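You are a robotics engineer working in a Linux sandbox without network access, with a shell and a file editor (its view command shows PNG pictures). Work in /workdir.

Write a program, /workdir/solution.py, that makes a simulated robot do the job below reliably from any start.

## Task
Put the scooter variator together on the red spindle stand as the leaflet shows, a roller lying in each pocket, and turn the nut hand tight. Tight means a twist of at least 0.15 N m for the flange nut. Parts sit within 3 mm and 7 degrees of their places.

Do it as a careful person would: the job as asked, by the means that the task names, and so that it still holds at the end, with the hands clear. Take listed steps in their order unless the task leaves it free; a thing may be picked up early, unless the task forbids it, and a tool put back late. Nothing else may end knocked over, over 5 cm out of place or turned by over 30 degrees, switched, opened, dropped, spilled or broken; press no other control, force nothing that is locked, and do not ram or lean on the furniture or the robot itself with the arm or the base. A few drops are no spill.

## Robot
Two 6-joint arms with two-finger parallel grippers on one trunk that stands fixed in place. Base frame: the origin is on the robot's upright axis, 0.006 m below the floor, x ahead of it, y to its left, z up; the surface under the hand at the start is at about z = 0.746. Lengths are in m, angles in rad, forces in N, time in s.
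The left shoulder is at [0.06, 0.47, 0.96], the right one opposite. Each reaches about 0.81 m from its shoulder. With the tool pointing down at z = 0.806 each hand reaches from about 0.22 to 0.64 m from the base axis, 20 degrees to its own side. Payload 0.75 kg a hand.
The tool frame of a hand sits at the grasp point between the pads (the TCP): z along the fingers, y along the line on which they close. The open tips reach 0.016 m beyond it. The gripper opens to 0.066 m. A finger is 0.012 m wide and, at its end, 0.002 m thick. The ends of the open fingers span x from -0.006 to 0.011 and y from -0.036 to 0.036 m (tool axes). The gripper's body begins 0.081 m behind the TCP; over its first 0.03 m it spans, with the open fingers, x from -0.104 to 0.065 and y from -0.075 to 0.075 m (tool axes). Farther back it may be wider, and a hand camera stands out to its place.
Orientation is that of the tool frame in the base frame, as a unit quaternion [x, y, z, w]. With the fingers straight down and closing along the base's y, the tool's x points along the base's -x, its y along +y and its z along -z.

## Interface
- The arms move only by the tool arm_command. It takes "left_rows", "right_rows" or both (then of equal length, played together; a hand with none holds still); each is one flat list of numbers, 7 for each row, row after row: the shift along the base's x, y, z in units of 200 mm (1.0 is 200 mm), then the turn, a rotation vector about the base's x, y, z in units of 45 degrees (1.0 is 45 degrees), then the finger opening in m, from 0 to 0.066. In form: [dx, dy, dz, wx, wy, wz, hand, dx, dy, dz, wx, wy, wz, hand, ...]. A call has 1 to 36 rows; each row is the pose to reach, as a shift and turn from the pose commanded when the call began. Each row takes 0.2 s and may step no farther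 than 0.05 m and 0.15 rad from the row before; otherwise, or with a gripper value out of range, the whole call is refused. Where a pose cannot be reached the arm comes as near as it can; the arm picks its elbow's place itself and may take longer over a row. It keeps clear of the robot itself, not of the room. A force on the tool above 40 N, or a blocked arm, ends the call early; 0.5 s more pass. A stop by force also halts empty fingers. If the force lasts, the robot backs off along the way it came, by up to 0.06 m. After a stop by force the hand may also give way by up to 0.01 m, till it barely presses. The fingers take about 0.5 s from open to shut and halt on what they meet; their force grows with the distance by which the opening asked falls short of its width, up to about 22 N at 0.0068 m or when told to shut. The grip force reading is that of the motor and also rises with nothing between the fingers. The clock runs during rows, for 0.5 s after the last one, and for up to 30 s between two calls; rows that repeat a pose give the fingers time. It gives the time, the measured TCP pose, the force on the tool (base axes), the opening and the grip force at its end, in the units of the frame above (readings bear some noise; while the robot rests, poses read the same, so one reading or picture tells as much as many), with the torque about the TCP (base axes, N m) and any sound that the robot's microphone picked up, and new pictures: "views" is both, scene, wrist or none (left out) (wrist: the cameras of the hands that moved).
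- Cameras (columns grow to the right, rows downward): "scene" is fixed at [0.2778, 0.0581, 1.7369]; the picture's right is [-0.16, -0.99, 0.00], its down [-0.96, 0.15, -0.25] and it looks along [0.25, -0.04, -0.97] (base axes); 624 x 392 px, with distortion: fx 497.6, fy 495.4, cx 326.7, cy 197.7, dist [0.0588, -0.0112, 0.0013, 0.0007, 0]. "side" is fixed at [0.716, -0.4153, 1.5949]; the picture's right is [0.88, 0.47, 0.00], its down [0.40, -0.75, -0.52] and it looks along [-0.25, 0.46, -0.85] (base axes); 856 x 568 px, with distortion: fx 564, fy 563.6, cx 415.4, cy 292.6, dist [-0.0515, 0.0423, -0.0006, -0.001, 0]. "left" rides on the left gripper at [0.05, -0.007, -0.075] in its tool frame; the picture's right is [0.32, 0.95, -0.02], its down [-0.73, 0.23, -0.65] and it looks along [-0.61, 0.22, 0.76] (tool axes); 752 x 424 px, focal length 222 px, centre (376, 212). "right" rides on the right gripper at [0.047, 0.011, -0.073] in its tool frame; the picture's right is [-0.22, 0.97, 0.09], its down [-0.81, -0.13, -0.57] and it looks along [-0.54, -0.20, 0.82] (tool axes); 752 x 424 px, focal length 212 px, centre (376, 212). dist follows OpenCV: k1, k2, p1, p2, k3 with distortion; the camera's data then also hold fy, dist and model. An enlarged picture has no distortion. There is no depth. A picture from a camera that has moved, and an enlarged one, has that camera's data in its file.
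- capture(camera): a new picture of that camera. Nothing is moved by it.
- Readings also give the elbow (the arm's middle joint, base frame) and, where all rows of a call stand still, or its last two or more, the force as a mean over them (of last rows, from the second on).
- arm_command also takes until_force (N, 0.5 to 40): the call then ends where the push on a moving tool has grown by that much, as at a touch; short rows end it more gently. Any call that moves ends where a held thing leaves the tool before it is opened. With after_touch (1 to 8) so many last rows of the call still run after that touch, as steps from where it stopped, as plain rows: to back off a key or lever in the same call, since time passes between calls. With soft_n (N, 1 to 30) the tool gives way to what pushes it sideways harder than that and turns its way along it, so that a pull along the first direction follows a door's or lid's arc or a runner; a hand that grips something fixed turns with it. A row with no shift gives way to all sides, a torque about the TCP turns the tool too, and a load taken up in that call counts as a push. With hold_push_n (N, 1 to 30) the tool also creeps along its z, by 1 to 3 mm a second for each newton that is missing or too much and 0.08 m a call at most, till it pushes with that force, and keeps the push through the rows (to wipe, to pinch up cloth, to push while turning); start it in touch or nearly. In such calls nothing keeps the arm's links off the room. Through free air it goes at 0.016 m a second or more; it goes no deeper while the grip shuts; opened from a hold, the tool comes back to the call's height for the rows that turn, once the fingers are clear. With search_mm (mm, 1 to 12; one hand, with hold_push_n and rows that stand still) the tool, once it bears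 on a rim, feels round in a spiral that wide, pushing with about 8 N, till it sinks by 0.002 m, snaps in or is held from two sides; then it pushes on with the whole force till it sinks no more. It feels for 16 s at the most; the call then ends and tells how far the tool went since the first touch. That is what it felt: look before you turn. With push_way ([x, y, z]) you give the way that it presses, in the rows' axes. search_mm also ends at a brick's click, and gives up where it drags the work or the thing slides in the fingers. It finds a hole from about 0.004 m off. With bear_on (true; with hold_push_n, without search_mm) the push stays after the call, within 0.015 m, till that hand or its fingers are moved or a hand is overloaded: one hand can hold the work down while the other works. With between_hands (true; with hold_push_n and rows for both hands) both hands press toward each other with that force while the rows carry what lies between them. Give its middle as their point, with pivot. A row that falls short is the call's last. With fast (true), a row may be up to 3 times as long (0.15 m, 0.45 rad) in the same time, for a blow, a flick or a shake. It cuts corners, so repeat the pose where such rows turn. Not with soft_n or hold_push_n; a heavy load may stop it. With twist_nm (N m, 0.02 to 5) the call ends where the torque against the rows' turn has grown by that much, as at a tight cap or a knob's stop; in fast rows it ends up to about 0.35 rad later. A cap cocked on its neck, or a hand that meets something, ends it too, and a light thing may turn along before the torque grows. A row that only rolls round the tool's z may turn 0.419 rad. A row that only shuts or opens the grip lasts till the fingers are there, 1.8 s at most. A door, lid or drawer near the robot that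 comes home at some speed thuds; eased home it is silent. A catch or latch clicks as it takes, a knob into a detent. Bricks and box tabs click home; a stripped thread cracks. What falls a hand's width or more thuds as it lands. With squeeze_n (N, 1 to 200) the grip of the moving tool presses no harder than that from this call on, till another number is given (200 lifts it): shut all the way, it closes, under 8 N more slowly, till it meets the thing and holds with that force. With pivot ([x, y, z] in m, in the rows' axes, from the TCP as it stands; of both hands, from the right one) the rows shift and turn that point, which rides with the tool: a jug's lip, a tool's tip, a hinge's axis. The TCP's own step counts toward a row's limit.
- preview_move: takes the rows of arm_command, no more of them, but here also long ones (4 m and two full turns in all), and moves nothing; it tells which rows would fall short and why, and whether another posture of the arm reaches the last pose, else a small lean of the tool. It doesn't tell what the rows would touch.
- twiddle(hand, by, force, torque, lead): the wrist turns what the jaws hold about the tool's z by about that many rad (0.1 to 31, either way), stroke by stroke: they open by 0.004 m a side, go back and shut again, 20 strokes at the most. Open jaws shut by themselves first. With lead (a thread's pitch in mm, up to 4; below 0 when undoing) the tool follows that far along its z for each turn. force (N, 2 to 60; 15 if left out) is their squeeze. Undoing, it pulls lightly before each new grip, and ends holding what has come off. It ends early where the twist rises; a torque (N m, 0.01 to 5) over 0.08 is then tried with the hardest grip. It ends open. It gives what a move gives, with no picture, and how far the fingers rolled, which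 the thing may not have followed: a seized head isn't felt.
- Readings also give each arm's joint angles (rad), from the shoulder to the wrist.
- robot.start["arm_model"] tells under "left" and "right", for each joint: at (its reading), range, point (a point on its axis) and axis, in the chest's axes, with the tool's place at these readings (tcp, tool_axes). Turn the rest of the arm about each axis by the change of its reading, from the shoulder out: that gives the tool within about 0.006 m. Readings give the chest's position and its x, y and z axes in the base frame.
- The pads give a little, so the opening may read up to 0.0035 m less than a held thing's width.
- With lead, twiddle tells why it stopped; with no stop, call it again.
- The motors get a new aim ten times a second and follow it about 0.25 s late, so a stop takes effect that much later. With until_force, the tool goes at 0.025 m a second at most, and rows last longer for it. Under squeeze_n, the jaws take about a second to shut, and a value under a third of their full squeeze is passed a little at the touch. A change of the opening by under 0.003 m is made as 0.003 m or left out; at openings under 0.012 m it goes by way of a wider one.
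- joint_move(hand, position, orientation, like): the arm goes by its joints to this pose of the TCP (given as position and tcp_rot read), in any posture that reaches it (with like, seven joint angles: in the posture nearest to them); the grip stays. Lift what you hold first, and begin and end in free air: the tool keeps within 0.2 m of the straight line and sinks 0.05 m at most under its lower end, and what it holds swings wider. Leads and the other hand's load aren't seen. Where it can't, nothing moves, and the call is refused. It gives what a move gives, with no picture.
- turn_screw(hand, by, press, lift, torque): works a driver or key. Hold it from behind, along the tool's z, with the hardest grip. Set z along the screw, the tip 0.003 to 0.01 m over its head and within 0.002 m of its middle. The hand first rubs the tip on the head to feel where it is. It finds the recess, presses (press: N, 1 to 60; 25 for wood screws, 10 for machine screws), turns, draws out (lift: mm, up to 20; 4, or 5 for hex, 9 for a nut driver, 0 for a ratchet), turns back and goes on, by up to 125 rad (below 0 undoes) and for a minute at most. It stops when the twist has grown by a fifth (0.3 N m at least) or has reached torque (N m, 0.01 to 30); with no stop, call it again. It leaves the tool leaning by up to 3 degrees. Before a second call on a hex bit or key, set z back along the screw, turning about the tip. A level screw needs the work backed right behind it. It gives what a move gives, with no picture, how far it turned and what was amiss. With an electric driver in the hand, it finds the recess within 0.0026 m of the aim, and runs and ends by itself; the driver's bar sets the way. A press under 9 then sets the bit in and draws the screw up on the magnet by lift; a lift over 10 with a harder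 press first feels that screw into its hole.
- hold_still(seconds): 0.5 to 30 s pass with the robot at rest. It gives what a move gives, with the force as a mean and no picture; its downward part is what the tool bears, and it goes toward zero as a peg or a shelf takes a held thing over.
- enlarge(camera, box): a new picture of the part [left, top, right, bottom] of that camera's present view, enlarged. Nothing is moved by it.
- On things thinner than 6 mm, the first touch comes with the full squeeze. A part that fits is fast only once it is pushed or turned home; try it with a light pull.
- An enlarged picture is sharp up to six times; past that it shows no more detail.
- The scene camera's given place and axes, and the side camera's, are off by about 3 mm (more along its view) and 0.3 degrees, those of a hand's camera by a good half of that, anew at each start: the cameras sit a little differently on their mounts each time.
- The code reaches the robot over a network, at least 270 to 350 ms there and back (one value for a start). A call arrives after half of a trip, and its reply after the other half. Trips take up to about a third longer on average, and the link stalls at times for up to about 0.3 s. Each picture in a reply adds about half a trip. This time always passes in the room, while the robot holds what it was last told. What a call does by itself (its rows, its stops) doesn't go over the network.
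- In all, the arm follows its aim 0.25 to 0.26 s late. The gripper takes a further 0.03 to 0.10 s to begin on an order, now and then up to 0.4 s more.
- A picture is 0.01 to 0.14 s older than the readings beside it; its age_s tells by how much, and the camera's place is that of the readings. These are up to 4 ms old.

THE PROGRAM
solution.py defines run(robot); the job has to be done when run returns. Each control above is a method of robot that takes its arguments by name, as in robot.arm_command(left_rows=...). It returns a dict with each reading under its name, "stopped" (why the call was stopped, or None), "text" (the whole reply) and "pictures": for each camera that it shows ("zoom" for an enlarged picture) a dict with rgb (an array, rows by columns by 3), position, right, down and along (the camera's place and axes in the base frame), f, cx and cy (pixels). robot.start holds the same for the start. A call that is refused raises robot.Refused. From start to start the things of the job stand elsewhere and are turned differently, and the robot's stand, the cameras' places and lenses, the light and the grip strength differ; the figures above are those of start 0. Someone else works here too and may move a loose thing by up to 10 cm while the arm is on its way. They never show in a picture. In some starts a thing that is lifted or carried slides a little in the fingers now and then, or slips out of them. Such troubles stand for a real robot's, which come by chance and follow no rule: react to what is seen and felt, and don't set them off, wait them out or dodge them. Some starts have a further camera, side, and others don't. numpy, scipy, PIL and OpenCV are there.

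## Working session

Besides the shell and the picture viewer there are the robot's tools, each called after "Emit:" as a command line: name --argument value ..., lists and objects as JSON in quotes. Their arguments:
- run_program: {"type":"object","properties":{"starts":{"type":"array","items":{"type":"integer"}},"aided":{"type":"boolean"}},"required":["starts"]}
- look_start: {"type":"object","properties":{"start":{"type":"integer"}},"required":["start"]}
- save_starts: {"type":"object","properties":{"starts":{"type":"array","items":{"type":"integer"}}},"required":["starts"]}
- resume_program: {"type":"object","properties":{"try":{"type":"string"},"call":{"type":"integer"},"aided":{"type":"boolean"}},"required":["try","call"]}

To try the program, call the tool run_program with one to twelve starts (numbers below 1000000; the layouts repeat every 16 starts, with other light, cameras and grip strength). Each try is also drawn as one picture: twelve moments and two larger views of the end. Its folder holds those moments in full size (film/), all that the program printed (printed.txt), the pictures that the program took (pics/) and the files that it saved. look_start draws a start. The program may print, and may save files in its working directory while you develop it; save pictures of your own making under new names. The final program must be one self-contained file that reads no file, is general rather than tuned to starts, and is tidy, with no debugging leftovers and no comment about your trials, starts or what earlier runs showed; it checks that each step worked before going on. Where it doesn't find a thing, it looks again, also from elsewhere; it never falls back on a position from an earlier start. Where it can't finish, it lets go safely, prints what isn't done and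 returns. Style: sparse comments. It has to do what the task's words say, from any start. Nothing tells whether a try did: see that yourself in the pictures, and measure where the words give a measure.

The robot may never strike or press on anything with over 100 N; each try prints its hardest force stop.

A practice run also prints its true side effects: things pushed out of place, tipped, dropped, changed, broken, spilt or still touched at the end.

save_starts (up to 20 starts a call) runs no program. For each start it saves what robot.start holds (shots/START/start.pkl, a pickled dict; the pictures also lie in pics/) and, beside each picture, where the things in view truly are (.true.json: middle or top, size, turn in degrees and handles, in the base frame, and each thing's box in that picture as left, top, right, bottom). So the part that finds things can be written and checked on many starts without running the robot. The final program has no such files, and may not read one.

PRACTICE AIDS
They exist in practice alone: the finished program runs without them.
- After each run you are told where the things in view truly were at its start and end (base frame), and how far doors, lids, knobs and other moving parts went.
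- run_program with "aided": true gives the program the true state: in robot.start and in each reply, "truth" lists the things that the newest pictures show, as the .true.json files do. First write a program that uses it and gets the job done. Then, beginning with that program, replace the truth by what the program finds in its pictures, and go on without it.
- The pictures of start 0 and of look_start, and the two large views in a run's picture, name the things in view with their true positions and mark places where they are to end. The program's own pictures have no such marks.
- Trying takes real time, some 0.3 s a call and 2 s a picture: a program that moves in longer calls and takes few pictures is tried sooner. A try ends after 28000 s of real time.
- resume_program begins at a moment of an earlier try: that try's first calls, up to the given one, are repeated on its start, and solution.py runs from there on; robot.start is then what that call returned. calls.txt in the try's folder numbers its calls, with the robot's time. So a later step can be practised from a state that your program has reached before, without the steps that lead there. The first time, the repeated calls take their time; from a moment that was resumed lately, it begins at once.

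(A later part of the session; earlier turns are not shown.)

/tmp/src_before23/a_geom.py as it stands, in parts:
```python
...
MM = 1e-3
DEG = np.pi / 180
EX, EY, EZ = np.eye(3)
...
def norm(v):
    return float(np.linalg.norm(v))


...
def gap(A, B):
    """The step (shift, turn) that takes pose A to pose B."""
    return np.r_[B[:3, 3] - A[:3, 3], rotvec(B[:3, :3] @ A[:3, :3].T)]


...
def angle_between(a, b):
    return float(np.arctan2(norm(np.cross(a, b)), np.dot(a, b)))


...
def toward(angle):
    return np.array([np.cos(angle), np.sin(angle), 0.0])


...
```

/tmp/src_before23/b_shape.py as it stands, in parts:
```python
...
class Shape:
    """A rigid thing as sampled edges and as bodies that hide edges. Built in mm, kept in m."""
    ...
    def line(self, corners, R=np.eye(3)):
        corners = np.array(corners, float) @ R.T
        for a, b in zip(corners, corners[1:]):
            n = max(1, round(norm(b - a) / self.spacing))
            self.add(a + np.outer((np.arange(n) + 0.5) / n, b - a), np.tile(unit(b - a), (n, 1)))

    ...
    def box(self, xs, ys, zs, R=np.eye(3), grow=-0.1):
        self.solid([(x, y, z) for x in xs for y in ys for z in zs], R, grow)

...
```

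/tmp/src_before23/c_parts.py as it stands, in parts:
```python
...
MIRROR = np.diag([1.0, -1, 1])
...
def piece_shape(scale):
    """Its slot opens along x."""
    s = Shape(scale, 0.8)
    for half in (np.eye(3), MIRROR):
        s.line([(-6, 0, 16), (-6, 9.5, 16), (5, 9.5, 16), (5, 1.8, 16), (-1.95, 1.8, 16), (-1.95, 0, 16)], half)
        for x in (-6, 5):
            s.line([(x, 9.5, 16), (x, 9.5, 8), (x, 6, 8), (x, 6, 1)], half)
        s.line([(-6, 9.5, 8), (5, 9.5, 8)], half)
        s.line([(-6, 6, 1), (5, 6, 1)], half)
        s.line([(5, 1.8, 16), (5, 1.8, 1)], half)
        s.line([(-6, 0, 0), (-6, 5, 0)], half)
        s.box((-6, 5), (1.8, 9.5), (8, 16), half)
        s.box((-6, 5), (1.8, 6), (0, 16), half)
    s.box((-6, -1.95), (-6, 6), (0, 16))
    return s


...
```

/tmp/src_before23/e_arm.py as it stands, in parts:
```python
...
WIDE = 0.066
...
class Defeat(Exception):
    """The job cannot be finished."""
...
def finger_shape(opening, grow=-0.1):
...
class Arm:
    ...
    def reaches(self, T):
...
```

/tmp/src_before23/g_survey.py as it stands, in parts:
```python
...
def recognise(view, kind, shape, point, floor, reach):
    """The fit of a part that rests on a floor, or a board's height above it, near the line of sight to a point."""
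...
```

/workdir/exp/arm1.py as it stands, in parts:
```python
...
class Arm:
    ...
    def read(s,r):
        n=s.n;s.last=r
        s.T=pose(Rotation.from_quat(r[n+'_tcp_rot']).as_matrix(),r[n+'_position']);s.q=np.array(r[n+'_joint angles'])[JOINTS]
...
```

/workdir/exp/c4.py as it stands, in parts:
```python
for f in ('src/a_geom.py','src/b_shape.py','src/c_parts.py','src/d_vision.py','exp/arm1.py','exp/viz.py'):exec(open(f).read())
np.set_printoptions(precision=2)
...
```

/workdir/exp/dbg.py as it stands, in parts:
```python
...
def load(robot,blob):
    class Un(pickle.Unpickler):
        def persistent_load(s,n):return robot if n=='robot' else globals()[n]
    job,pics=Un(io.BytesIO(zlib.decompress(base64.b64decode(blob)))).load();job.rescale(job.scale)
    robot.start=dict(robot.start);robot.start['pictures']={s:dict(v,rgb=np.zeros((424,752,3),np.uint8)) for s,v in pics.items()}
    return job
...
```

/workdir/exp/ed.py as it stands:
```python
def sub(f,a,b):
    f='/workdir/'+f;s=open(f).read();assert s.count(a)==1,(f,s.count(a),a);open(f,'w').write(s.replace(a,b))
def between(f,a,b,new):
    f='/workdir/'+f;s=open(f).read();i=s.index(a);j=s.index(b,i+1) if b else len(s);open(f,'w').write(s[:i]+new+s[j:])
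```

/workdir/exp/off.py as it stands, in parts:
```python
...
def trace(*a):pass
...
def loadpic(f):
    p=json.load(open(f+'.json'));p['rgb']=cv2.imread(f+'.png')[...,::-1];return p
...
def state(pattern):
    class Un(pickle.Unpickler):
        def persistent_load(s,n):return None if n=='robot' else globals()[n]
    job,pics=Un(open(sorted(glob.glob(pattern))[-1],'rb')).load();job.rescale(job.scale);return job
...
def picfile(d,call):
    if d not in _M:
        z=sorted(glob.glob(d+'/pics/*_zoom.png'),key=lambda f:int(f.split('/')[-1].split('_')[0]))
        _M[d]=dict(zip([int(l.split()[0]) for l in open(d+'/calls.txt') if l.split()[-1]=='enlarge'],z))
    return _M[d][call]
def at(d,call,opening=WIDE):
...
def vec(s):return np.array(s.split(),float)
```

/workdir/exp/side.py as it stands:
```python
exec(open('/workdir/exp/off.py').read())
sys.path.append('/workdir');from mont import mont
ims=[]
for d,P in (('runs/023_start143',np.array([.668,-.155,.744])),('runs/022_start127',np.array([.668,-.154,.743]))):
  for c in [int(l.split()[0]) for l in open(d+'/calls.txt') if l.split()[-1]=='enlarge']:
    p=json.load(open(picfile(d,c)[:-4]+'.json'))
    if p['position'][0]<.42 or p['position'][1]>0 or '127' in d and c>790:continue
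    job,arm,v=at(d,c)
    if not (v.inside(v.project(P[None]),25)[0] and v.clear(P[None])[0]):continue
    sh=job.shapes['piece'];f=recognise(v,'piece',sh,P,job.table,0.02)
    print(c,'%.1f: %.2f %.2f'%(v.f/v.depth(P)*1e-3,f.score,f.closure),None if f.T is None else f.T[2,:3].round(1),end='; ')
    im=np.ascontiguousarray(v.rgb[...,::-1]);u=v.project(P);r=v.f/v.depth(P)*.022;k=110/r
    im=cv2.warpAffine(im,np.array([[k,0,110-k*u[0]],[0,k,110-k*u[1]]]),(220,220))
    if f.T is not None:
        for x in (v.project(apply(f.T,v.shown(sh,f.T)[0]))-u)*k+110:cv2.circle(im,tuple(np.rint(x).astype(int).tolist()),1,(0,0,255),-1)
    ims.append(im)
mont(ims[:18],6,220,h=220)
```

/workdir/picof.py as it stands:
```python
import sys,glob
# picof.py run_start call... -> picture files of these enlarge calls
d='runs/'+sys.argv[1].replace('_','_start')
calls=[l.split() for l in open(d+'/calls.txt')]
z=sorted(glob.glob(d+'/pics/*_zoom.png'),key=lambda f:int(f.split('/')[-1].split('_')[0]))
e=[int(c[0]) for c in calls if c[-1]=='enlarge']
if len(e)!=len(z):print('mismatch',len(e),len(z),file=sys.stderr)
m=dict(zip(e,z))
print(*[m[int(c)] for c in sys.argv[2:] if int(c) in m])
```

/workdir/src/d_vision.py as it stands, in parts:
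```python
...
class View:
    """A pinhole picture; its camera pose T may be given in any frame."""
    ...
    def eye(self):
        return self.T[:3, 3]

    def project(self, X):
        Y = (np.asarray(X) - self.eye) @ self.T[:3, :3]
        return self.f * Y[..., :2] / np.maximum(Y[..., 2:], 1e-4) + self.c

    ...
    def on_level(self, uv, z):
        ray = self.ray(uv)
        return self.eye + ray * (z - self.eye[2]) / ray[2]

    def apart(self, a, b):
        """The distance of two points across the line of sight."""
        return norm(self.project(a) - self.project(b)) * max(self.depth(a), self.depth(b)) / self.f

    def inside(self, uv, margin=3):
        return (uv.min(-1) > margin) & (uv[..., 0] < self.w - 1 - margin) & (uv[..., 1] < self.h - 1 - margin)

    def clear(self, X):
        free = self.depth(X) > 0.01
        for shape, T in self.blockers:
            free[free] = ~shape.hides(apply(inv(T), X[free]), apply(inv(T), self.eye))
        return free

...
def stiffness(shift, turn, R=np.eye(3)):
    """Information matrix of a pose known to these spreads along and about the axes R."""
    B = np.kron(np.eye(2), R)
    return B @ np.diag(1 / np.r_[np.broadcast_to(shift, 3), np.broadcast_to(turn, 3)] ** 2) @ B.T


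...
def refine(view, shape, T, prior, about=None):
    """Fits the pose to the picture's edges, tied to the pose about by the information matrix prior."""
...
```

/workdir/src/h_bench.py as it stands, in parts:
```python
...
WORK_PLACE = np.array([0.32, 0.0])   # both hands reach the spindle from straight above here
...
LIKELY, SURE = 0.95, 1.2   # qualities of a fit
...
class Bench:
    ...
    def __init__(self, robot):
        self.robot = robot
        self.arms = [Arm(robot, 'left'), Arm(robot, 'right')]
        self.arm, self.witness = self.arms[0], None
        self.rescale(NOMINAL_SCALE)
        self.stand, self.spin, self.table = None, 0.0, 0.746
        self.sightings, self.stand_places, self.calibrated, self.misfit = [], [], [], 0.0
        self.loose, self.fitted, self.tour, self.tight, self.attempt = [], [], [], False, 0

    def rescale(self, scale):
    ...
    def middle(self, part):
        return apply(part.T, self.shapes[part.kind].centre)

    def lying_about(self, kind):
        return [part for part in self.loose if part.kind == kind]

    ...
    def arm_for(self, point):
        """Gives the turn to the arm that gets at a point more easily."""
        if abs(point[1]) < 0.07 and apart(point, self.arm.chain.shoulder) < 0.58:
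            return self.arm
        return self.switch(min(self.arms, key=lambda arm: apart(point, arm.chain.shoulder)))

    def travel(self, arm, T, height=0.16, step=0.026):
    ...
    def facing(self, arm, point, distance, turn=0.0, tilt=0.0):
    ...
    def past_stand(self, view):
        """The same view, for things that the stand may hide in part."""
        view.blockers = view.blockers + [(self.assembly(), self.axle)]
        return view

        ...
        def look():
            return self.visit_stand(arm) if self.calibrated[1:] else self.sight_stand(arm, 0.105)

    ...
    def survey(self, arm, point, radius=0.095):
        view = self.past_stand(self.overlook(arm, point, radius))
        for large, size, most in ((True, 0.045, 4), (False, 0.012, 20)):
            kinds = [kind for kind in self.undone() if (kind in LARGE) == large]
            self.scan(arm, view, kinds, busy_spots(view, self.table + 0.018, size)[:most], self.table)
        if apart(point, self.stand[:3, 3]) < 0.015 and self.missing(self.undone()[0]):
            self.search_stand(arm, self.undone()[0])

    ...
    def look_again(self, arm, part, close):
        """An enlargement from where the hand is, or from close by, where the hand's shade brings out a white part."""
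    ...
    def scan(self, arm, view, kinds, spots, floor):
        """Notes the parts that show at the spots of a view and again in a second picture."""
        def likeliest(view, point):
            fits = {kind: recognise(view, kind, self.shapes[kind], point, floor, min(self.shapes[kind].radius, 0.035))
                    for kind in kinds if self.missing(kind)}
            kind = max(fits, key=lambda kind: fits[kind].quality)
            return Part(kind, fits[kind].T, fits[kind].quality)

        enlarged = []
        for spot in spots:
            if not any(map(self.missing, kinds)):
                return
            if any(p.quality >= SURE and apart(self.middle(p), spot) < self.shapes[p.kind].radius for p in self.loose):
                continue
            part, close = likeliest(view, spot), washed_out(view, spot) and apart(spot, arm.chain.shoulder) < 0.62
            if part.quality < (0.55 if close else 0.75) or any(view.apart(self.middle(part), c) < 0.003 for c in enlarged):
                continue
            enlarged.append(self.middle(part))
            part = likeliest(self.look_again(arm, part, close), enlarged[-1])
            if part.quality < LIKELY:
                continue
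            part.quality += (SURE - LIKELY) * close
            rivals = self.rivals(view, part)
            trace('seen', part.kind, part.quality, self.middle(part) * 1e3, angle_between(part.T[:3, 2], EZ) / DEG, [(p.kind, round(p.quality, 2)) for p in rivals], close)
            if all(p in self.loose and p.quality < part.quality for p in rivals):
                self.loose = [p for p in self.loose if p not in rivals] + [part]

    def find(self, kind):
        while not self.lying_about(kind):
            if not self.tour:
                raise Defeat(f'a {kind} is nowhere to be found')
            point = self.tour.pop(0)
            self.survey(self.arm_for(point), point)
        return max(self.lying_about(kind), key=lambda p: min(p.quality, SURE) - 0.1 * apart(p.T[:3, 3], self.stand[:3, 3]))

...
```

```bash
cd /workdir && export OMP_NUM_THREADS=1 OPENBLAS_NUM_THREADS=1 && cat src/e_arm.py && ls /tmp/reg*.pkl; time python3 exp/side.py
```

```text
# ---------------------------------------------------------------- the arms

JOINTS = [0, 1, 3, 4, 5, 6]
DOWN = np.diag([-1.0, 1, -1])
TIP = np.array([3.3, 0, 16.3]) * MM
WIDE = 0.066
HAND = [((-32, 32), (-75, 75), (-200, -81)), ((32, 66), (-28, 28), (-95, -74)), ((-112, -32), (-28, 28), (-135, -95))]
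HAND_CORNERS = np.array([(x, y, z) for xs, ys, zs in HAND for x in xs for y in ys for z in zs]) * MM


class Trouble(Exception):
    """A step did not work out."""


class Stopped(Trouble):
    """The robot ended a move early."""


class Defeat(Exception):
    """The job cannot be finished."""


def attitude(yaw, tilt=0.0):
    """Fingers down and leaning toward yaw by tilt; the camera sits on the side opposite to yaw."""
    return rot(EZ * yaw) @ rot(-EY * tilt) @ DOWN


def finger_shape(opening, grow=-0.1):
    s = Shape(1, 2)
    for half in (np.eye(3), MIRROR):
        out = np.array([0, opening / 2 / MM, 0])
        tip = np.array([(8.24, 0, 16.44), (-1.6, -0.1, 16.22), (8.22, 1.79, 16.44), (-1.6, 1.79, 16.22)]) + out
        root = np.array([(23.86, 8.74, -65), (-30.63, 8.07, -65), (24.63, 37.74, -65), (-30.63, 37.74, -65)]) + out
        s.line([tip[0], tip[1], (tip[1] + root[1]) / 2], half)
        s.line([tip[2], 0.6 * tip[2] + 0.4 * root[2]], half)
        s.solid(np.vstack([tip, root]), half, grow)
        s.box((10, 27.5), out[1] + np.array([6.5, 38]), (-64, -46), half, grow)
    return s


def hand_shape(opening):
    s = finger_shape(opening)
    for box in HAND:
        s.box(*box)
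    return s


def reading_pose(reply, side):
    return pose(Rotation.from_quat(reply[side + '_tcp_rot']).as_matrix(), reply[side + '_position'])


class Chain:
    def __init__(self, start, side):
        model = start['arm_model'][side]
        chest = pose(Rotation.from_matrix(np.array(start['chest axes']).T).as_matrix(), start['chest position'])
        self.at, self.limits = np.array(model['at'])[JOINTS], np.array(model['range'])[JOINTS]
        self.points = apply(chest, np.array(model['point'])[JOINTS])
        self.axes = unit(np.array(model['axis'])[JOINTS] @ chest[:3, :3].T)
        self.home = chest @ pose(Rotation.from_matrix(np.array(model['tool_axes']).T).as_matrix(), model['tcp'])
        self.shoulder, self.wrist = self.points[1], apply(inv(self.home), self.points[4])
        self.reach = norm(self.points[2] - self.points[1]) + norm(self.points[4] - self.points[2])

    def frames(self, q):
        R, p, axes, points = np.eye(3), np.zeros(3), [], []
        for axis, point, angle in zip(self.axes, self.points, q - self.at):
            axes.append(R @ axis)
            points.append(R @ point + p)
            R = R @ rot(axis * angle)
            p = points[-1] - R @ point
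        return pose(R, p) @ self.home, np.array(axes), np.array(points)

    def fk(self, q):
        return self.frames(q)[0]

    def jacobian(self, q):
        T, axes, points = self.frames(q)
        return np.vstack([np.cross(axes, T[:3, 3] - points).T, axes.T])

    def ik(self, T, q):
        for _ in range(30):
            miss = gap(self.fk(q), T)
            if np.abs(miss).max() < 1e-5:
                break
            J = self.jacobian(q)
            step = np.linalg.solve(J.T @ J + 1e-5 * np.eye(6), J.T @ miss)
            q = q + step / max(1, np.abs(step).max() / 0.4)
        return q

    def solve(self, T):
        """The elbow-up posture for a pose."""
        before, after = (heading(apply(A, self.wrist) - self.shoulder) for A in (self.home, T))
        q = np.array([self.at[0] + self.axes[0, 2] * wrap(after - before), 0.6, 1.2, 0, 1.2, 0])
        A, axes, _ = self.frames(q)
        across = A[:3, :3].T @ turn_onto(T[:3, 2], A[:3, 2]) @ T[:3, 0]
        q[5] = heading(across) * (axes[5] @ A[:3, 2])
        return wrap(self.ik(T, q))


class Arm:
    """One arm. Poses are where the tool truly is, as far as the calibration knows; q are joint readings."""

    FRICTION = np.array([2.4, 14.5, 5.5, 1.7, 2.5, 1.8]) * 1e-3
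    SAG = np.array([0, 39, 24, 0, 45, 0]) * 1e-3
    SCATTER = np.array([0.5, 1.5, 2.5, 1.2, 2.0, 2.0]) * 1e-3
    BREAKAWAY = np.array([0.5, 0.5, 3, 3, 8, 6]) * 1e-3
    SUBSETS = np.array([[bool(k >> j & 1) for j in range(6)] for k in range(1, 64)])

    def __init__(self, robot, side):
        self.robot, self.side, self.sign = robot, side, 1 if side == 'left' else -1
        self.chain = Chain(robot.start, side)
        self.offsets, self.shift, self.bend = np.zeros(6), np.zeros(3), np.eye(4)
        self.trim, self.friction = np.zeros(6), self.FRICTION.copy()
        self.order, self.grip, self.aim, self.adrift = WIDE, 0.0, reading_pose(robot.start, side), True
        self.note(robot.start)
        self.given_mount = inv(reading_pose(robot.start, side)) @ camera_pose(robot.start['pictures'][side])
        self.mount, self.pictures = self.given_mount, 1

    def note(self, reply):
        self.reply, self.opening = reply, reply[self.side + '_opening']
        self.q = self.chain.ik(reading_pose(reply, self.side), np.array(reply[self.side + '_joint angles'])[JOINTS])

    def pose_at(self, q):
        return shifted(self.chain.fk(q + self.offsets) @ self.bend, self.shift)

    @property
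    def T(self):
        return self.pose_at(self.q)

    @property
    def holding(self):
        return self.grip > 0 and abs(self.opening - self.grip) < 0.0035

    @property
    def twist(self):
        """The torque with which the tool turns what it holds about its z."""
        return -float(self.T[:3, 2] @ self.reply[self.side + '_moment'])

    def joints_for(self, T, near=None):
        T = shifted(T, -self.shift) @ inv(self.bend)
        return (self.chain.solve(T) if near is None else self.chain.ik(T, near + self.offsets)) - self.offsets

    def slack(self, T):
        """How much farther the wrist could reach."""
        return self.chain.reach - norm(apply(T, self.chain.wrist) - self.shift - self.chain.shoulder)

    def bearing(self, point):
        return heading(point - self.chain.shoulder)

    def reaches(self, T):
        if self.slack(T) < 0.012:
            return False
        q = self.joints_for(T)
        low, high = self.chain.limits.T
        spare = np.array([0.1, 0.02, 0.1, 0.1, 0.1, 0.15])
        return bool(norm(gap(self.pose_at(q), T)) < 1e-3 and q[4] > 0.2 and abs(q[3]) < 1.3
                    and np.all((q > low + spare) & (q < high - spare)))

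    def lead(self, q, way):
        """The aim that brings the joints to q against gravity and friction when they come the given way."""
        return q + self.SAG * self.chain.jacobian(q)[2] + self.trim + way * self.friction

    def sync(self):
        """Gives the robot a known aim, from which the rows count. A stopped or shortened move leaves it unknown."""
        self.trim, self.friction = np.zeros(6), self.FRICTION.copy()
        aim = self.chain.fk(self.lead(self.q, 0))
        self.note(self.robot.joint_move(hand=self.side, position=aim[:3, 3].tolist(),
                                        orientation=Rotation.from_matrix(aim[:3, :3]).as_quat().tolist(),
                                        like=np.insert(self.q, 2, 0).tolist()))
        self.aim, self.adrift = aim, bool(self.reply['stopped'])

    def command(self, aims, **options):
        rows, last = [], self.aim
        for aim in aims:
            step = gap(last, aim)
            n = int(max(norm(step[:3]) / 0.048, norm(step[3:]) / 0.145)) + 1
            rows += [moved(last, step * k / n) for k in range(1, n)] + [aim]
            last = aim
        for i in range(0, len(rows), 36):
            batch = rows[i:i + 36]
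            flat = [np.r_[gap(self.aim, aim) / np.repeat([0.2, 45 * DEG], 3), self.order] for aim in batch]
            self.note(self.robot.arm_command(**{self.side + '_rows': np.ravel(flat).round(9).tolist()}, **options))
            self.aim, self.adrift = batch[-1], self.adrift or 'out of reach' in self.reply['text']
            if self.reply['stopped']:
                self.aim, self.adrift = reading_pose(self.reply, self.side), True
                raise Stopped(self.reply['stopped'])
            if self.grip and not self.holding:
                raise Trouble('the fingers have lost their hold')

    def follow(self, path, learn=True, way=None, **options):
        ways = np.clip(np.diff([self.q] + path, axis=0) * len(path) / 0.004, -1, 1) if way is None else [way]
        self.command([self.chain.fk(self.lead(q, w)) for q, w in zip(path, ways)], **options)
        if learn:
            miss = np.clip(path[-1] - self.q, -0.012, 0.012)
            self.trim = np.clip(self.trim + 0.25 * miss, -0.03, 0.03)
            self.friction = np.clip(self.friction + 0.12 * miss * ways[-1], 0.4 * self.FRICTION, 1.4 * self.FRICTION)

    def relax(self):
        self.follow([self.q], False)

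    def line(self, T, step=0.012, **options):
        A, path = self.T, [self.q]
        way = gap(A, T)
        n = int(max(norm(way[:3]) / step, norm(way[3:]) / 0.1)) + 1
        for k in range(1, n + 1):
            path.append(self.joints_for(moved(A, way * k / n), path[-1]))
        self.follow(path[1:], **options)

    def swing(self, T, step=0.026):
        """Goes straight through free air, easing in and out, and turns the tool the way its joints allow."""
        start, way, path = self.T[:3, 3], self.joints_for(T) - self.q, []
        n = int(max(norm(T[:3, 3] - start) / step, np.abs(way).max() / 0.09)) + 2
        for share in np.sin(np.pi / 2 * np.arange(1, n + 1) / n) ** 2:
            q = self.q + way * share
            A = pose(self.pose_at(q)[:3, :3], start + (T[:3, 3] - start) * share)
            path.append(self.joints_for(self.within_reach(A, 0.01), q))
        self.follow(path)

    def within_reach(self, T, slack=0.02):
        while self.slack(T) < slack:
            T = shifted(T, -0.002 * toward(self.bearing(T[:3, 3])))
        return T

    def nudge(self, miss, tolerance):
        """Corrects a small miss with those joints that do it with the least scatter."""
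        J, miss = self.chain.jacobian(self.q + self.offsets) / tolerance[:, None], miss / tolerance
        scatter = (J ** 2).sum(0) * self.SCATTER ** 2
        steps = np.zeros(self.SUBSETS.shape)
        for step, used in zip(steps, self.SUBSETS):
            A = J[:, used]
            step[used] = np.linalg.solve(A.T @ A + 0.002 * np.diag((A ** 2).sum(0)), A.T @ miss)
        step = steps[np.argmin(((steps @ J.T - miss) ** 2).sum(1) + self.SUBSETS @ scatter)]
        self.follow([self.q + step], way=np.clip(step / self.BREAKAWAY, -1, 1))

    def settle(self, T, across=0.6 * MM, height=1.2 * MM, turn=1.0 * DEG, tries=12):
        tolerance = np.array([across, across, height, turn, turn, turn])
        for _ in range(tries):
            miss = gap(self.T, T)
            if np.all(np.abs(miss) < tolerance):
                return
            if norm(miss[:3]) > 0.004 or norm(miss[3:]) > 5 * DEG:
                self.line(T, 0.004)
            else:
                self.nudge(miss, tolerance)

    def jaws(self, opening):
        self.order, self.grip = float(np.clip(opening, 0, WIDE)), 0.0
        self.command([self.aim] * 2)

    def roll(self, angle, pitch=0.0, **options):
        angles = np.linspace(0, angle, int(abs(angle) / 0.14) + 3)[1:]
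        self.command([self.aim @ spun(a, pitch * a / (2 * np.pi)) for a in angles], **options)

    def look(self, centre, radius):
        """An enlarged picture of a ball in the room from the hand's camera."""
        whole = View(self.robot.start['pictures'][self.side], self.T @ self.mount)
        picture = enlarge(self.robot, self.side, whole, centre, radius)
        camera = camera_pose(picture)
        drift = gap(self.given_mount, inv(reading_pose(self.reply, self.side)) @ camera)
        if norm(drift[:3]) < MM:
            self.pictures += 1
            self.given_mount = moved(self.given_mount, drift / self.pictures)
        self.q = self.chain.ik(camera @ inv(self.given_mount), self.q)
        view = View(picture, self.T @ self.mount)
        view.blockers = [(finger_shape(self.opening, 0.7), self.T)]
        return view

    def find_mount(self):
        """Corrects the camera's place on the hand by the edges of the fingers."""
        view = self.look(apply(self.T, (0, 0, -0.005)), 0.028)
        view.T, view.blockers = self.given_mount, []
        fingers = finger_shape(self.opening, -0.4)
        fingers.points = fingers.points - view.eye
        fingers.hulls = []
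        given = pose(None, view.eye)
        prior = stiffness(1.5 * MM, 0.15 * DEG)
        starts = [shifted(given, view.T[:3, :3] @ (x, y, 0) * MM) for x in (-2.5, 0, 2.5) for y in (-2.5, 0, 2.5)]
        fit = max((refine(view, fingers, T, prior, given) for T in starts), key=lambda f: f.score)
        if fit.score > 0.6:
            self.mount = given @ inv(fit.T) @ view.T
        return fit.score > 0.6
/tmp/reg.pkl
/tmp/reg_a.pkl
/tmp/reg_b.pkl
/tmp/reg_old.pkl
152 2.8: 0.65 0.27 [ 0.  1. -0.]; 153 5.8: 0.60 0.11 [0. 1. 0.]; 155 2.0: 0.57 0.28 [0. 1. 0.]; 156 4.1: 0.56 0.08 [-0.  1. -0.]; 828 2.0: 0.60 0.36 [0. 1. 0.]; 829 4.1: 0.57 0.12 [0. 1. 0.]; 838 2.8: 0.65 0.38 [ 0.  1. -0.]; 839 5.7: 0.58 0.12 [0. 1. 0.]; 911 2.0: 0.61 0.27 [0. 1. 0.]; 912 4.1: 0.60 0.31 [0. 1. 0.]; 133 2.7: 0.67 0.29 [ 0.  1. -0.]; 134 6.3: 0.73 0.21 [ 0.  1. -0.]; 136 2.0: 0.57 0.24 [0. 1. 0.]; 137 4.5: 0.65 0.17 [ 0.  1. -0.]; 685 2.0: 0.61 0.32 [ 0.  1. -0.]; 686 4.5: 0.69 0.22 [0. 1. 0.]; 701 2.7: 0.66 0.27 [ 0.  1. -0.]; 702 6.3: 0.76 0.22 [ 0.  1. -0.]; 777 2.1: 0.62 0.23 [ 0.  1. -0.]; 778 4.7: 0.72 0.29 [ 0.  1. -0.]; 780 6.8: 0.85 0.56 [ 0.  1. -0.]; 783 7.3: 0.84 0.63 [ 0.  1. -0.]; 786 11.1: 0.82 0.68 [ 0.  1. -0.]; 
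real	0m24.504s
user	0m23.972s
sys	0m0.316s
```

View /workdir/pics/a.png

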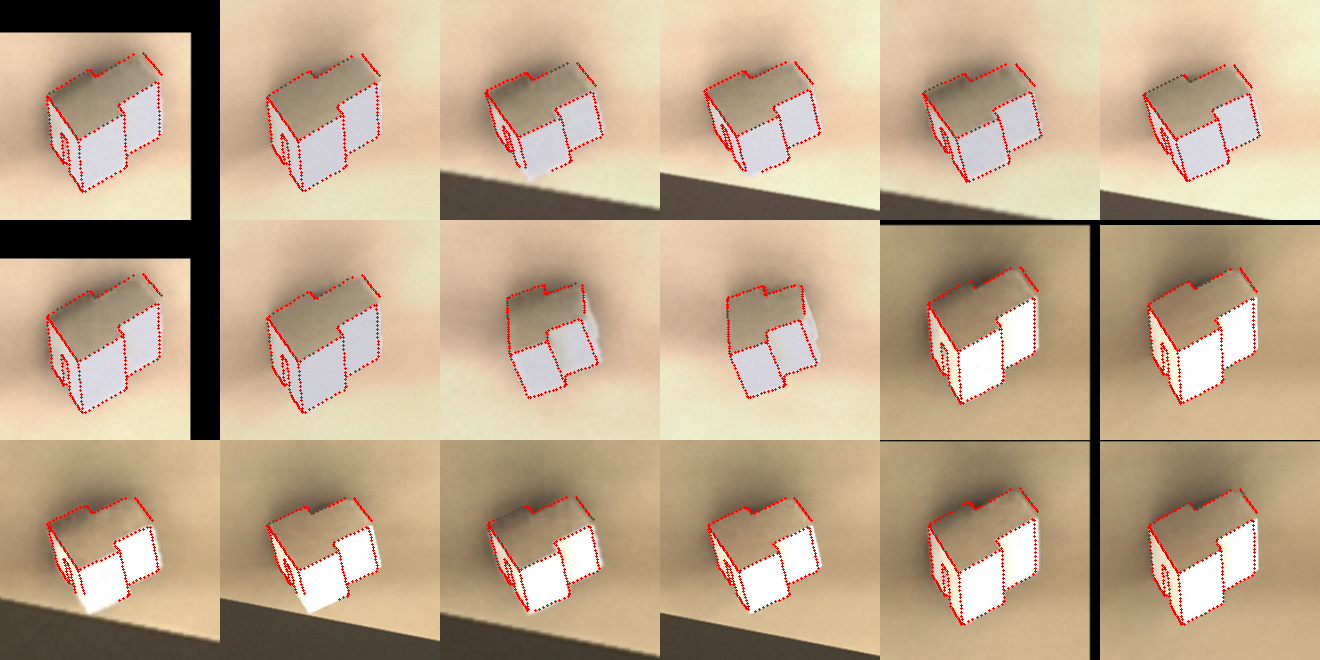

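```bash
cd /workdir && export OMP_NUM_THREADS=1 OPENBLAS_NUM_THREADS=1 && cat > exp/pv.py <<'EOF'
exec(open('/workdir/exp/off.py').read())
# collect close-up and survey views of pieces with their fitted poses
S=[]
for d in sorted(glob.glob('runs/02[23]_start*')):
    L=open(d+'/trace.txt').read();seen=[]
    for c,s,cl,p,tilt in re.findall(r'(?m)^(\d+) +recognise piece (\S+) (\S+) \d+ \[(.*?)\] (\S+)',L):
        p=vec(p)*MM
        if apart(p,WORK_PLACE)<.07 or sum(apart(p,o)<.006 for o in seen)>0 or float(s)+float(cl)<1.15:continue
        seen.append(p);job,arm,v=at(d,int(c));sh=job.shapes['piece']
        ce=v.on_level((v.w/2,v.h/2),p[2]+sh.centre[2])
        f=recognise(v,'piece',sh,ce,job.table,.014)
        if f.quality>1.15:S.append((d[14:],int(c),picfile(d,int(c)),v.T,arm.T,f.T,job.table,job.scale,f.quality))
pickle.dump(S,open('/tmp/pv.pkl','wb'));print(len(S))
for s in S:print(s[0],s[1],s[5][2,:3].round(1),round(s[-1],2),end='; ')
EOF
time python3 exp/pv.py
```

```text
77
120 492 [-0.  0.  1.] 1.5; 120 525 [-0. -0.  1.] 1.37; 120 1132 [-0. -0.  1.] 1.28; 126 480 [0. 0. 1.] 1.85; 126 513 [ 1. -0. -0.] 1.57; 126 535 [-0.  0.  1.] 1.66; 126 588 [0. 0. 1.] 1.86; 127 550 [0. 0. 1.] 1.56; 127 607 [ 0. -0.  1.] 1.58; 127 629 [0. 0. 1.] 1.69; 127 783 [ 0.  1. -0.] 1.47; 127 826 [-0. -0.  1.] 1.84; 128 457 [0. 0. 1.] 1.53; 128 490 [-0.  0.  1.] 1.48; 128 548 [-0.  0.  1.] 1.85; 129 447 [ 0. -0.  1.] 1.88; 129 486 [0. 0. 1.] 1.57; 129 547 [ 0. -0.  1.] 1.41; 130 435 [ 0. -0.  1.] 1.69; 130 474 [ 0. -0.  1.] 1.58; 130 514 [ 0. -0.  1.] 1.63; 131 562 [-0. -0.  1.] 1.57; 131 611 [0. 0. 1.] 1.52; 131 646 [ 0. -0.  1.] 1.8; 132 471 [ 0. -0.  1.] 1.67; 132 520 [ 0. -0.  1.] 1.45; 132 586 [ 0. -0.  1.] 1.52; 133 426 [0. 0. 1.] 1.77; 133 477 [0. 0. 1.] 1.57; 133 516 [ 0. -0.  1.]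 1.82; 134 492 [ 0. -0.  1.] 1.78; 134 527 [0. 0. 1.] 1.55; 134 565 [-0.  0.  1.] 1.4; 135 471 [-0.  0.  1.] 1.9; 135 514 [0. 0. 1.] 1.89; 135 547 [-0. -0.  1.] 1.43; 138 538 [0. 0. 1.] 1.72; 138 576 [-0.  0.  1.] 1.56; 120 538 [-0. -0.  1.] 1.25; 120 571 [-0.  0.  1.] 1.55; 120 609 [-0.  0.  1.] 1.43; 137 671 [-0. -0.  1.] 1.84; 137 718 [0. 0. 1.] 1.7; 137 767 [-0.  0.  1.] 1.59; 139 407 [-0. -0.  1.] 1.72; 139 440 [ 0. -0.  1.] 1.73; 139 478 [0. 0. 1.] 1.79; 140 428 [-0. -0.  1.] 1.7; 140 484 [0. 0. 1.] 1.66; 140 534 [-0.  0.  1.] 1.73; 141 446 [0. 0. 1.] 1.45; 141 492 [0. 0. 1.] 1.36; 141 551 [-0. -0.  1.] 1.76; 142 422 [ 0. -0.  1.] 1.78; 142 456 [ 1. -0.  0.] 1.6; 142 478 [0. 0. 1.] 1.87; 142 531 [ 0. -0.  1.] 1.92; 143 602 [0. 0. 1.] 1.38; 143 646 [ 0. -0.  1.] 1.55; 143 666 [0. 0. 1.] 1.67; 2056 472 [ 0. -0.  1.] 1.79; 2056 510 [-0.  0.  1.] 1.61; 2056 561 [-0. -0.  1.] 1.52; 3002 476 [0. 0. 1.] 1.79; 3002 521 [-0.  0.  1.] 1.53; 3002 554 [0. 0. 1.] 1.62; 3002 578 [-1.  0.  0.] 1.82; 3002 599 [-0.  0.  1.] 1.71; 4005 490 [ 0. -0.  1.] 1.8; 4005 528 [0. 0. 1.] 1.64; 4005 585 [ 0. -0.  1.] 1.78; 5003 526 [ 0. -0.  1.] 1.71; 5003 577 [-0.  0.  1.] 1.7; 5003 737 [ 0. -0.  1.] 1.53; 6007 525 [ 0. -0.  1.] 1.75; 6007 557 [0. 0. 1.] 1.89; 6007 626 [-0.  0.  1.] 1.8; 
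real	0m48.966s
user	0m48.089s
sys	0m0.728s
```

```bash
cd /workdir && export OMP_NUM_THREADS=1 OPENBLAS_NUM_THREADS=1 && cat > exp/pv2.py <<'EOF'
exec(open('/workdir/exp/off.py').read())
def variant(lines,zbox=0):
    def piece(scale):
        s = Shape(scale, 0.8)
        for half in (np.eye(3), MIRROR):
            s.line([(-6, 0, 16), (-6, 9.5, 16), (5, 9.5, 16), (5, 1.8, 16), (-1.95, 1.8, 16), (-1.95, 0, 16)], half)
            for x in (-6, 5):
                s.line([(x, 9.5, 16), (x, 9.5, 8), (x, 6, 8), (x, 6, 1)], half)
            s.line([(-6, 9.5, 8), (5, 9.5, 8)], half)
            s.line([(5, 1.8, 16), (5, 1.8, 1)], half)
            for l in lines:s.line(l,half)
            s.box((-6, 5), (1.8, 9.5), (8, 16), half)
            s.box((-6, 5), (1.8, 6), (zbox, 16), half)
        s.box((-6, -1.95), (-6, 6), (zbox, 16))
        return s
    return piece
V={'old':variant([[(-6,6,1),(5,6,1)],[(-6,0,0),(-6,5,0)]]),
   'z1':variant([[(-6,0,1),(-6,6,1),(5,6,1)]],1),
   'z1f':variant([[(-6,0,1),(-6,6,1),(5,6,1),(5,1.8,1)]],1),
   'z.5':variant([[(-6,0,.5),(-6,6,.5),(5,6,.5)]],.5),
   'z.5f':variant([[(-6,0,.5),(-6,6,.5),(5,6,.5),(5,1.8,.5)]],.5),
   'both':variant([[(-6,0,1),(-6,6,1),(5,6,1),(5,1.8,1)],[(-5,0,0),(-5,5,0),(4,5,0),(4,2.8,0)]],1),
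   'none':variant([[(-6,6,1),(5,6,1)]]),
   'ch':variant([[(-6,6,1),(5,6,1)],[(-6,0,0),(-6,5,0),(5,5,0),(5,2.8,0)]],1),
   }
if not os.path.exists('/tmp/pv2.pkl'):
  H=[]
  for d,P in (('runs/023_start143',np.array([.668,-.155,.744])),('runs/022_start127',np.array([.668,-.154,.743]))):
    for c in [int(l.split()[0]) for l in open(d+'/calls.txt') if l.split()[-1]=='enlarge']:
      p=json.load(open(picfile(d,c)[:-4]+'.json'))
      if p['position'][0]<.42 or p['position'][1]>0 or '127' in d and c>790:continue
      job,arm,v=at(d,c)
      if not (v.inside(v.project(P[None]),25)[0] and v.clear(P[None])[0]):continue
      f=recognise(v,'piece',job.shapes['piece'],P,job.table,0.02)
      H.append((d[14:],int(c),picfile(d,int(c)),v.T,arm.T,f.T,job.table,job.scale,f.quality))
  pickle.dump(H,open('/tmp/pv2.pkl','wb'))
S=pickle.load(open('/tmp/pv.pkl','rb'));H=pickle.load(open('/tmp/pv2.pkl','rb'))
for name,L in(('upright',[s for s in S if s[5][2,2]>.9]),('lying',[s for s in S if s[5][2,2]<.9]),('hard',H)):
    R={k:[] for k in V}
    for n,c,f,T,tool,P,table,scale,q in L:
        v=View(loadpic(f[:-4]),T);v.blockers=[(finger_shape(WIDE,.7),tool)]
        for k in V:
            fit=refine(v,V[k](scale),P,stiffness(.006,[.3*DEG,.3*DEG,10*DEG]));R[k].append((fit.score,fit.closure,norm(gap(P,fit.T)[:3])*1e3))
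    print(name,len(L))
    for k in V:
        r=np.array(R[k]);print('  %-5s'%k,r.mean(0),'min q %.2f'%(r[:,0]+r[:,1]).min())
EOF
time python3 exp/pv2.py
```

```text
upright 73
  old   [0.89 0.77 0.04] min q 1.26
  z1    [0.9  0.79 0.07] min q 1.26
  z1f   [0.89 0.77 0.08] min q 1.03
  z.5   [0.9  0.79 0.08] min q 1.26
  z.5f  [0.89 0.77 0.09] min q 1.03
  both  [0.89 0.77 0.08] min q 1.03
  none  [0.9  0.78 0.06] min q 1.26
  ch    [0.89 0.77 0.04] min q 1.09
lying 4
  old   [0.9  0.72 0.02] min q 1.48
  z1    [0.81 0.49 2.17] min q 0.75
  z1f   [0.79 0.28 2.25] min q 0.77
  z.5   [0.85 0.49 0.55] min q 1.18
  z.5f  [0.82 0.32 0.64] min q 1.03
  both  [0.85 0.51 0.26] min q 1.23
  none  [0.9  0.6  0.05] min q 1.31
  ch    [0.87 0.65 0.14] min q 1.41
hard 23
  old   [0.66 0.29 0.58] min q 0.62
  z1    [0.65 0.31 2.69] min q 0.75
  z1f   [0.64 0.32 3.93] min q 0.76
  z.5   [0.69 0.5  1.48] min q 0.99
  z.5f  [0.69 0.5  1.61] min q 0.98
  both  [0.68 0.43 1.44] min q 0.91
  none  [0.68 0.27 0.54] min q 0.69
  ch    [0.67 0.4  0.85] min q 0.84
real	0m42.767s
user	0m41.868s
sys	0m0.868s
```

```bash
cd /workdir && export OMP_NUM_THREADS=1 OPENBLAS_NUM_THREADS=1 && python3 - <<'EOF'
exec(open('/workdir/exp/ed.py').read())
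between('exp/pv2.py',"   'z1':","if not os.path","""   'a':variant([[(-6,6,1),(5,6,1)],[(-5,0,0),(-5,5,0)]],1),
   'b':variant([[(-5,0,0),(-5,5,0),(4,5,0)]],1),
   'c':variant([[(-5,0,0),(-5,5,0),(4,5,0),(4,2.8,0)]],1),
   'd':variant([[(-5.5,0,.2),(-5.5,5.5,.2),(4.5,5.5,.2)]],1),
   'e':variant([[(-5.7,0,.3),(-5.7,5.7,.3),(4.7,5.7,.3)]],1),
   'f':variant([[(-6,0,.25),(-6,6,.25),(5,6,.25)]],.25),
   'g':variant([[(-6,6,.5),(5,6,.5)],[(-6,0,0),(-6,5,0)]]),
   'h':variant([[(-6,6,1),(5,6,1)],[(-5,0,0),(-5,5,0),(4,5,0)]],1),
   }
""")
EOF
time python3 exp/pv2.py
```

```text
upright 73
  old   [0.89 0.77 0.04] min q 1.26
  a     [0.9  0.78 0.06] min q 1.26
  b     [0.9  0.79 0.06] min q 1.25
  c     [0.9  0.79 0.06] min q 1.25
  d     [0.9  0.79 0.06] min q 1.25
  e     [0.9  0.79 0.06] min q 1.25
  f     [0.89 0.78 0.07] min q 1.26
  g     [0.89 0.77 0.04] min q 1.26
  h     [0.9  0.78 0.06] min q 1.26
lying 4
  old   [0.9  0.72 0.02] min q 1.48
  a     [0.88 0.53 0.1 ] min q 1.22
  b     [0.89 0.6  0.18] min q 1.26
  c     [0.89 0.68 0.24] min q 1.38
  d     [0.87 0.55 0.38] min q 1.25
  e     [0.85 0.41 0.3 ] min q 1.19
  f     [0.86 0.53 0.17] min q 1.31
  g     [0.9  0.65 0.04] min q 1.40
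  h     [0.88 0.55 0.2 ] min q 1.26
hard 23
  old   [0.66 0.29 0.58] min q 0.62
  a     [0.67 0.31 1.24] min q 0.71
  b     [0.74 0.58 1.11] min q 1.01
  c     [0.73 0.57 1.03] min q 0.99
  d     [0.73 0.56 0.82] min q 1.01
  e     [0.72 0.54 0.89] min q 0.99
  f     [0.71 0.5  1.38] min q 0.98
  g     [0.7  0.41 0.96] min q 0.93
  h     [0.69 0.45 1.16] min q 0.93
real	0m15.482s
user	0m14.842s
sys	0m0.632s
```

```bash
cd /workdir && export OMP_NUM_THREADS=1 OPENBLAS_NUM_THREADS=1 && python3 - <<'EOF'
exec(open('/workdir/exp/ed.py').read())
between('src/c_parts.py',"        s.line([(-6, 6, 1), (5, 6, 1)], half)","    return s","""        s.line([(5, 1.8, 16), (5, 1.8, 1)], half)
        s.line([(-5, 0, 0), (-5, 5, 0), (4, 5, 0), (4, 2.8, 0)], half)
        s.box((-6, 5), (1.8, 9.5), (8, 16), half)
        s.box((-6, 5), (1.8, 6), (1, 16), half)
    s.box((-6, -1.95), (-6, 6), (1, 16))
""")
sub('src/h_bench.py',"""        self.loose, self.fitted, self.tour, self.tight, self.attempt = [], [], [], False, 0
""","""        self.loose, self.fitted, self.tour, self.hunches = [], [], [], []
        self.tight, self.attempt = False, 0
""")
sub('src/h_bench.py',"""            enlarged.append(self.middle(part))
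            part = likeliest(self.look_again(arm, part, close), enlarged[-1])
            if part.quality < LIKELY:
                continue
""","""            enlarged.append(self.middle(part))
            hunch = (part.kind, enlarged[-1], floor)
            part = likeliest(self.look_again(arm, part, close), enlarged[-1])
            if part.quality < LIKELY:
                self.hunches.append(hunch)
                continue
""")
sub('src/h_bench.py',"""    def find(self, kind):
        while not self.lying_about(kind):
            if not self.tour:
                raise Defeat(f'a {kind} is nowhere to be found')
            point = self.tour.pop(0)
            self.survey(self.arm_for(point), point)
""","""    def follow_hunch(self, kind):
        \"\"\"Looks from nearer by, and from several sides, where such a part has most often seemed to lie.\"\"\"
        hunches = [hunch[1:] for hunch in self.hunches if hunch[0] == kind]
        if not hunches:
            raise Defeat(f'a {kind} is nowhere to be found')
        point, floor = max(hunches, key=lambda one: sum(apart(one[0], other[0]) < 0.015 for other in hunches))
        others = [hunch for hunch in self.hunches if hunch[0] != kind or apart(hunch[1], point) >= 0.015]
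        arm = self.arm_for(point)
        for turn in (0, 70, -70):
            if not self.lying_about(kind) and apart(point, arm.chain.shoulder) < 0.76:
                self.travel(arm, self.facing(arm, point, 0.16, turn * DEG))
                self.scan(arm, self.past_stand(arm.look(point, self.shapes[kind].radius + 0.035)), [kind], [point], floor)
        self.hunches = others

    def find(self, kind):
        while not self.lying_about(kind):
            if self.tour:
                point = self.tour.pop(0)
                self.survey(self.arm_for(point), point)
            else:
                self.follow_hunch(kind)
""")
EOF
python3 - <<'EOF'
exec(open('/workdir/exp/off.py').read())
job=state('runs/023_start143/state_*end*') if glob.glob('runs/023_start143/state_*end*') else state('runs/023_start143/state_*')
arm=job.arms[1]
for r in (.6,.66,.7,.72,.74,.76,.78,.8):
    p=arm.chain.shoulder+toward(0.5)*r;p[2]=job.table+.01
    o=[]
    for d in (.16,.085):
      for t in (0,70,-70):
        try:T=job.facing(arm,p,d,t*DEG);o.append('%d/%s'%(angle_between(T[:3,2],-EZ)/DEG,arm.reaches(T)))
        except Trouble:o.append('-')
    print(r,o)
EOF
./sb.sh 023
```

```text
0.6 ['9/True', '9/True', '9/True', '6/True', '6/True', '6/True']
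0.66 ['18/True', '18/True', '18/True', '18/True', '18/True', '18/True']
0.7 ['24/True', '24/True', '24/True', '27/True', '27/True', '27/True']
0.72 ['27/True', '27/True', '27/True', '30/True', '30/True', '30/True']
0.74 ['30/True', '30/True', '30/True', '33/True', '33/True', '33/True']
0.76 ['33/True', '33/True', '33/True', '39/True', '39/True', '39/True']
0.78 ['36/True', '36/True', '36/True', '45/True', '41/True', '41/True']
0.8 ['39/True', '39/True', '39/True', '47/True', '47/True', '47/True']
120: 49:stand has been moved,
137: 331:roller gone,345:roller gone,388:roller gone,437:roller gone,507:roller gone,550:roller gone,706:piece gone,882:nut gone,
139: 
140: 
141: 262:fingers have lost their hold,630:spacer unseated,
142: 
143: 368:roller stuck,736:piece stuck,
2056: 
3002: 255:roller gone,349:roller gone,564:SLIP,
4005: 
5003: 646:piece stuck,703:a place to look at is out of reach,780:a place to look at is out of reach,
6007: 512:plate stuck,
```

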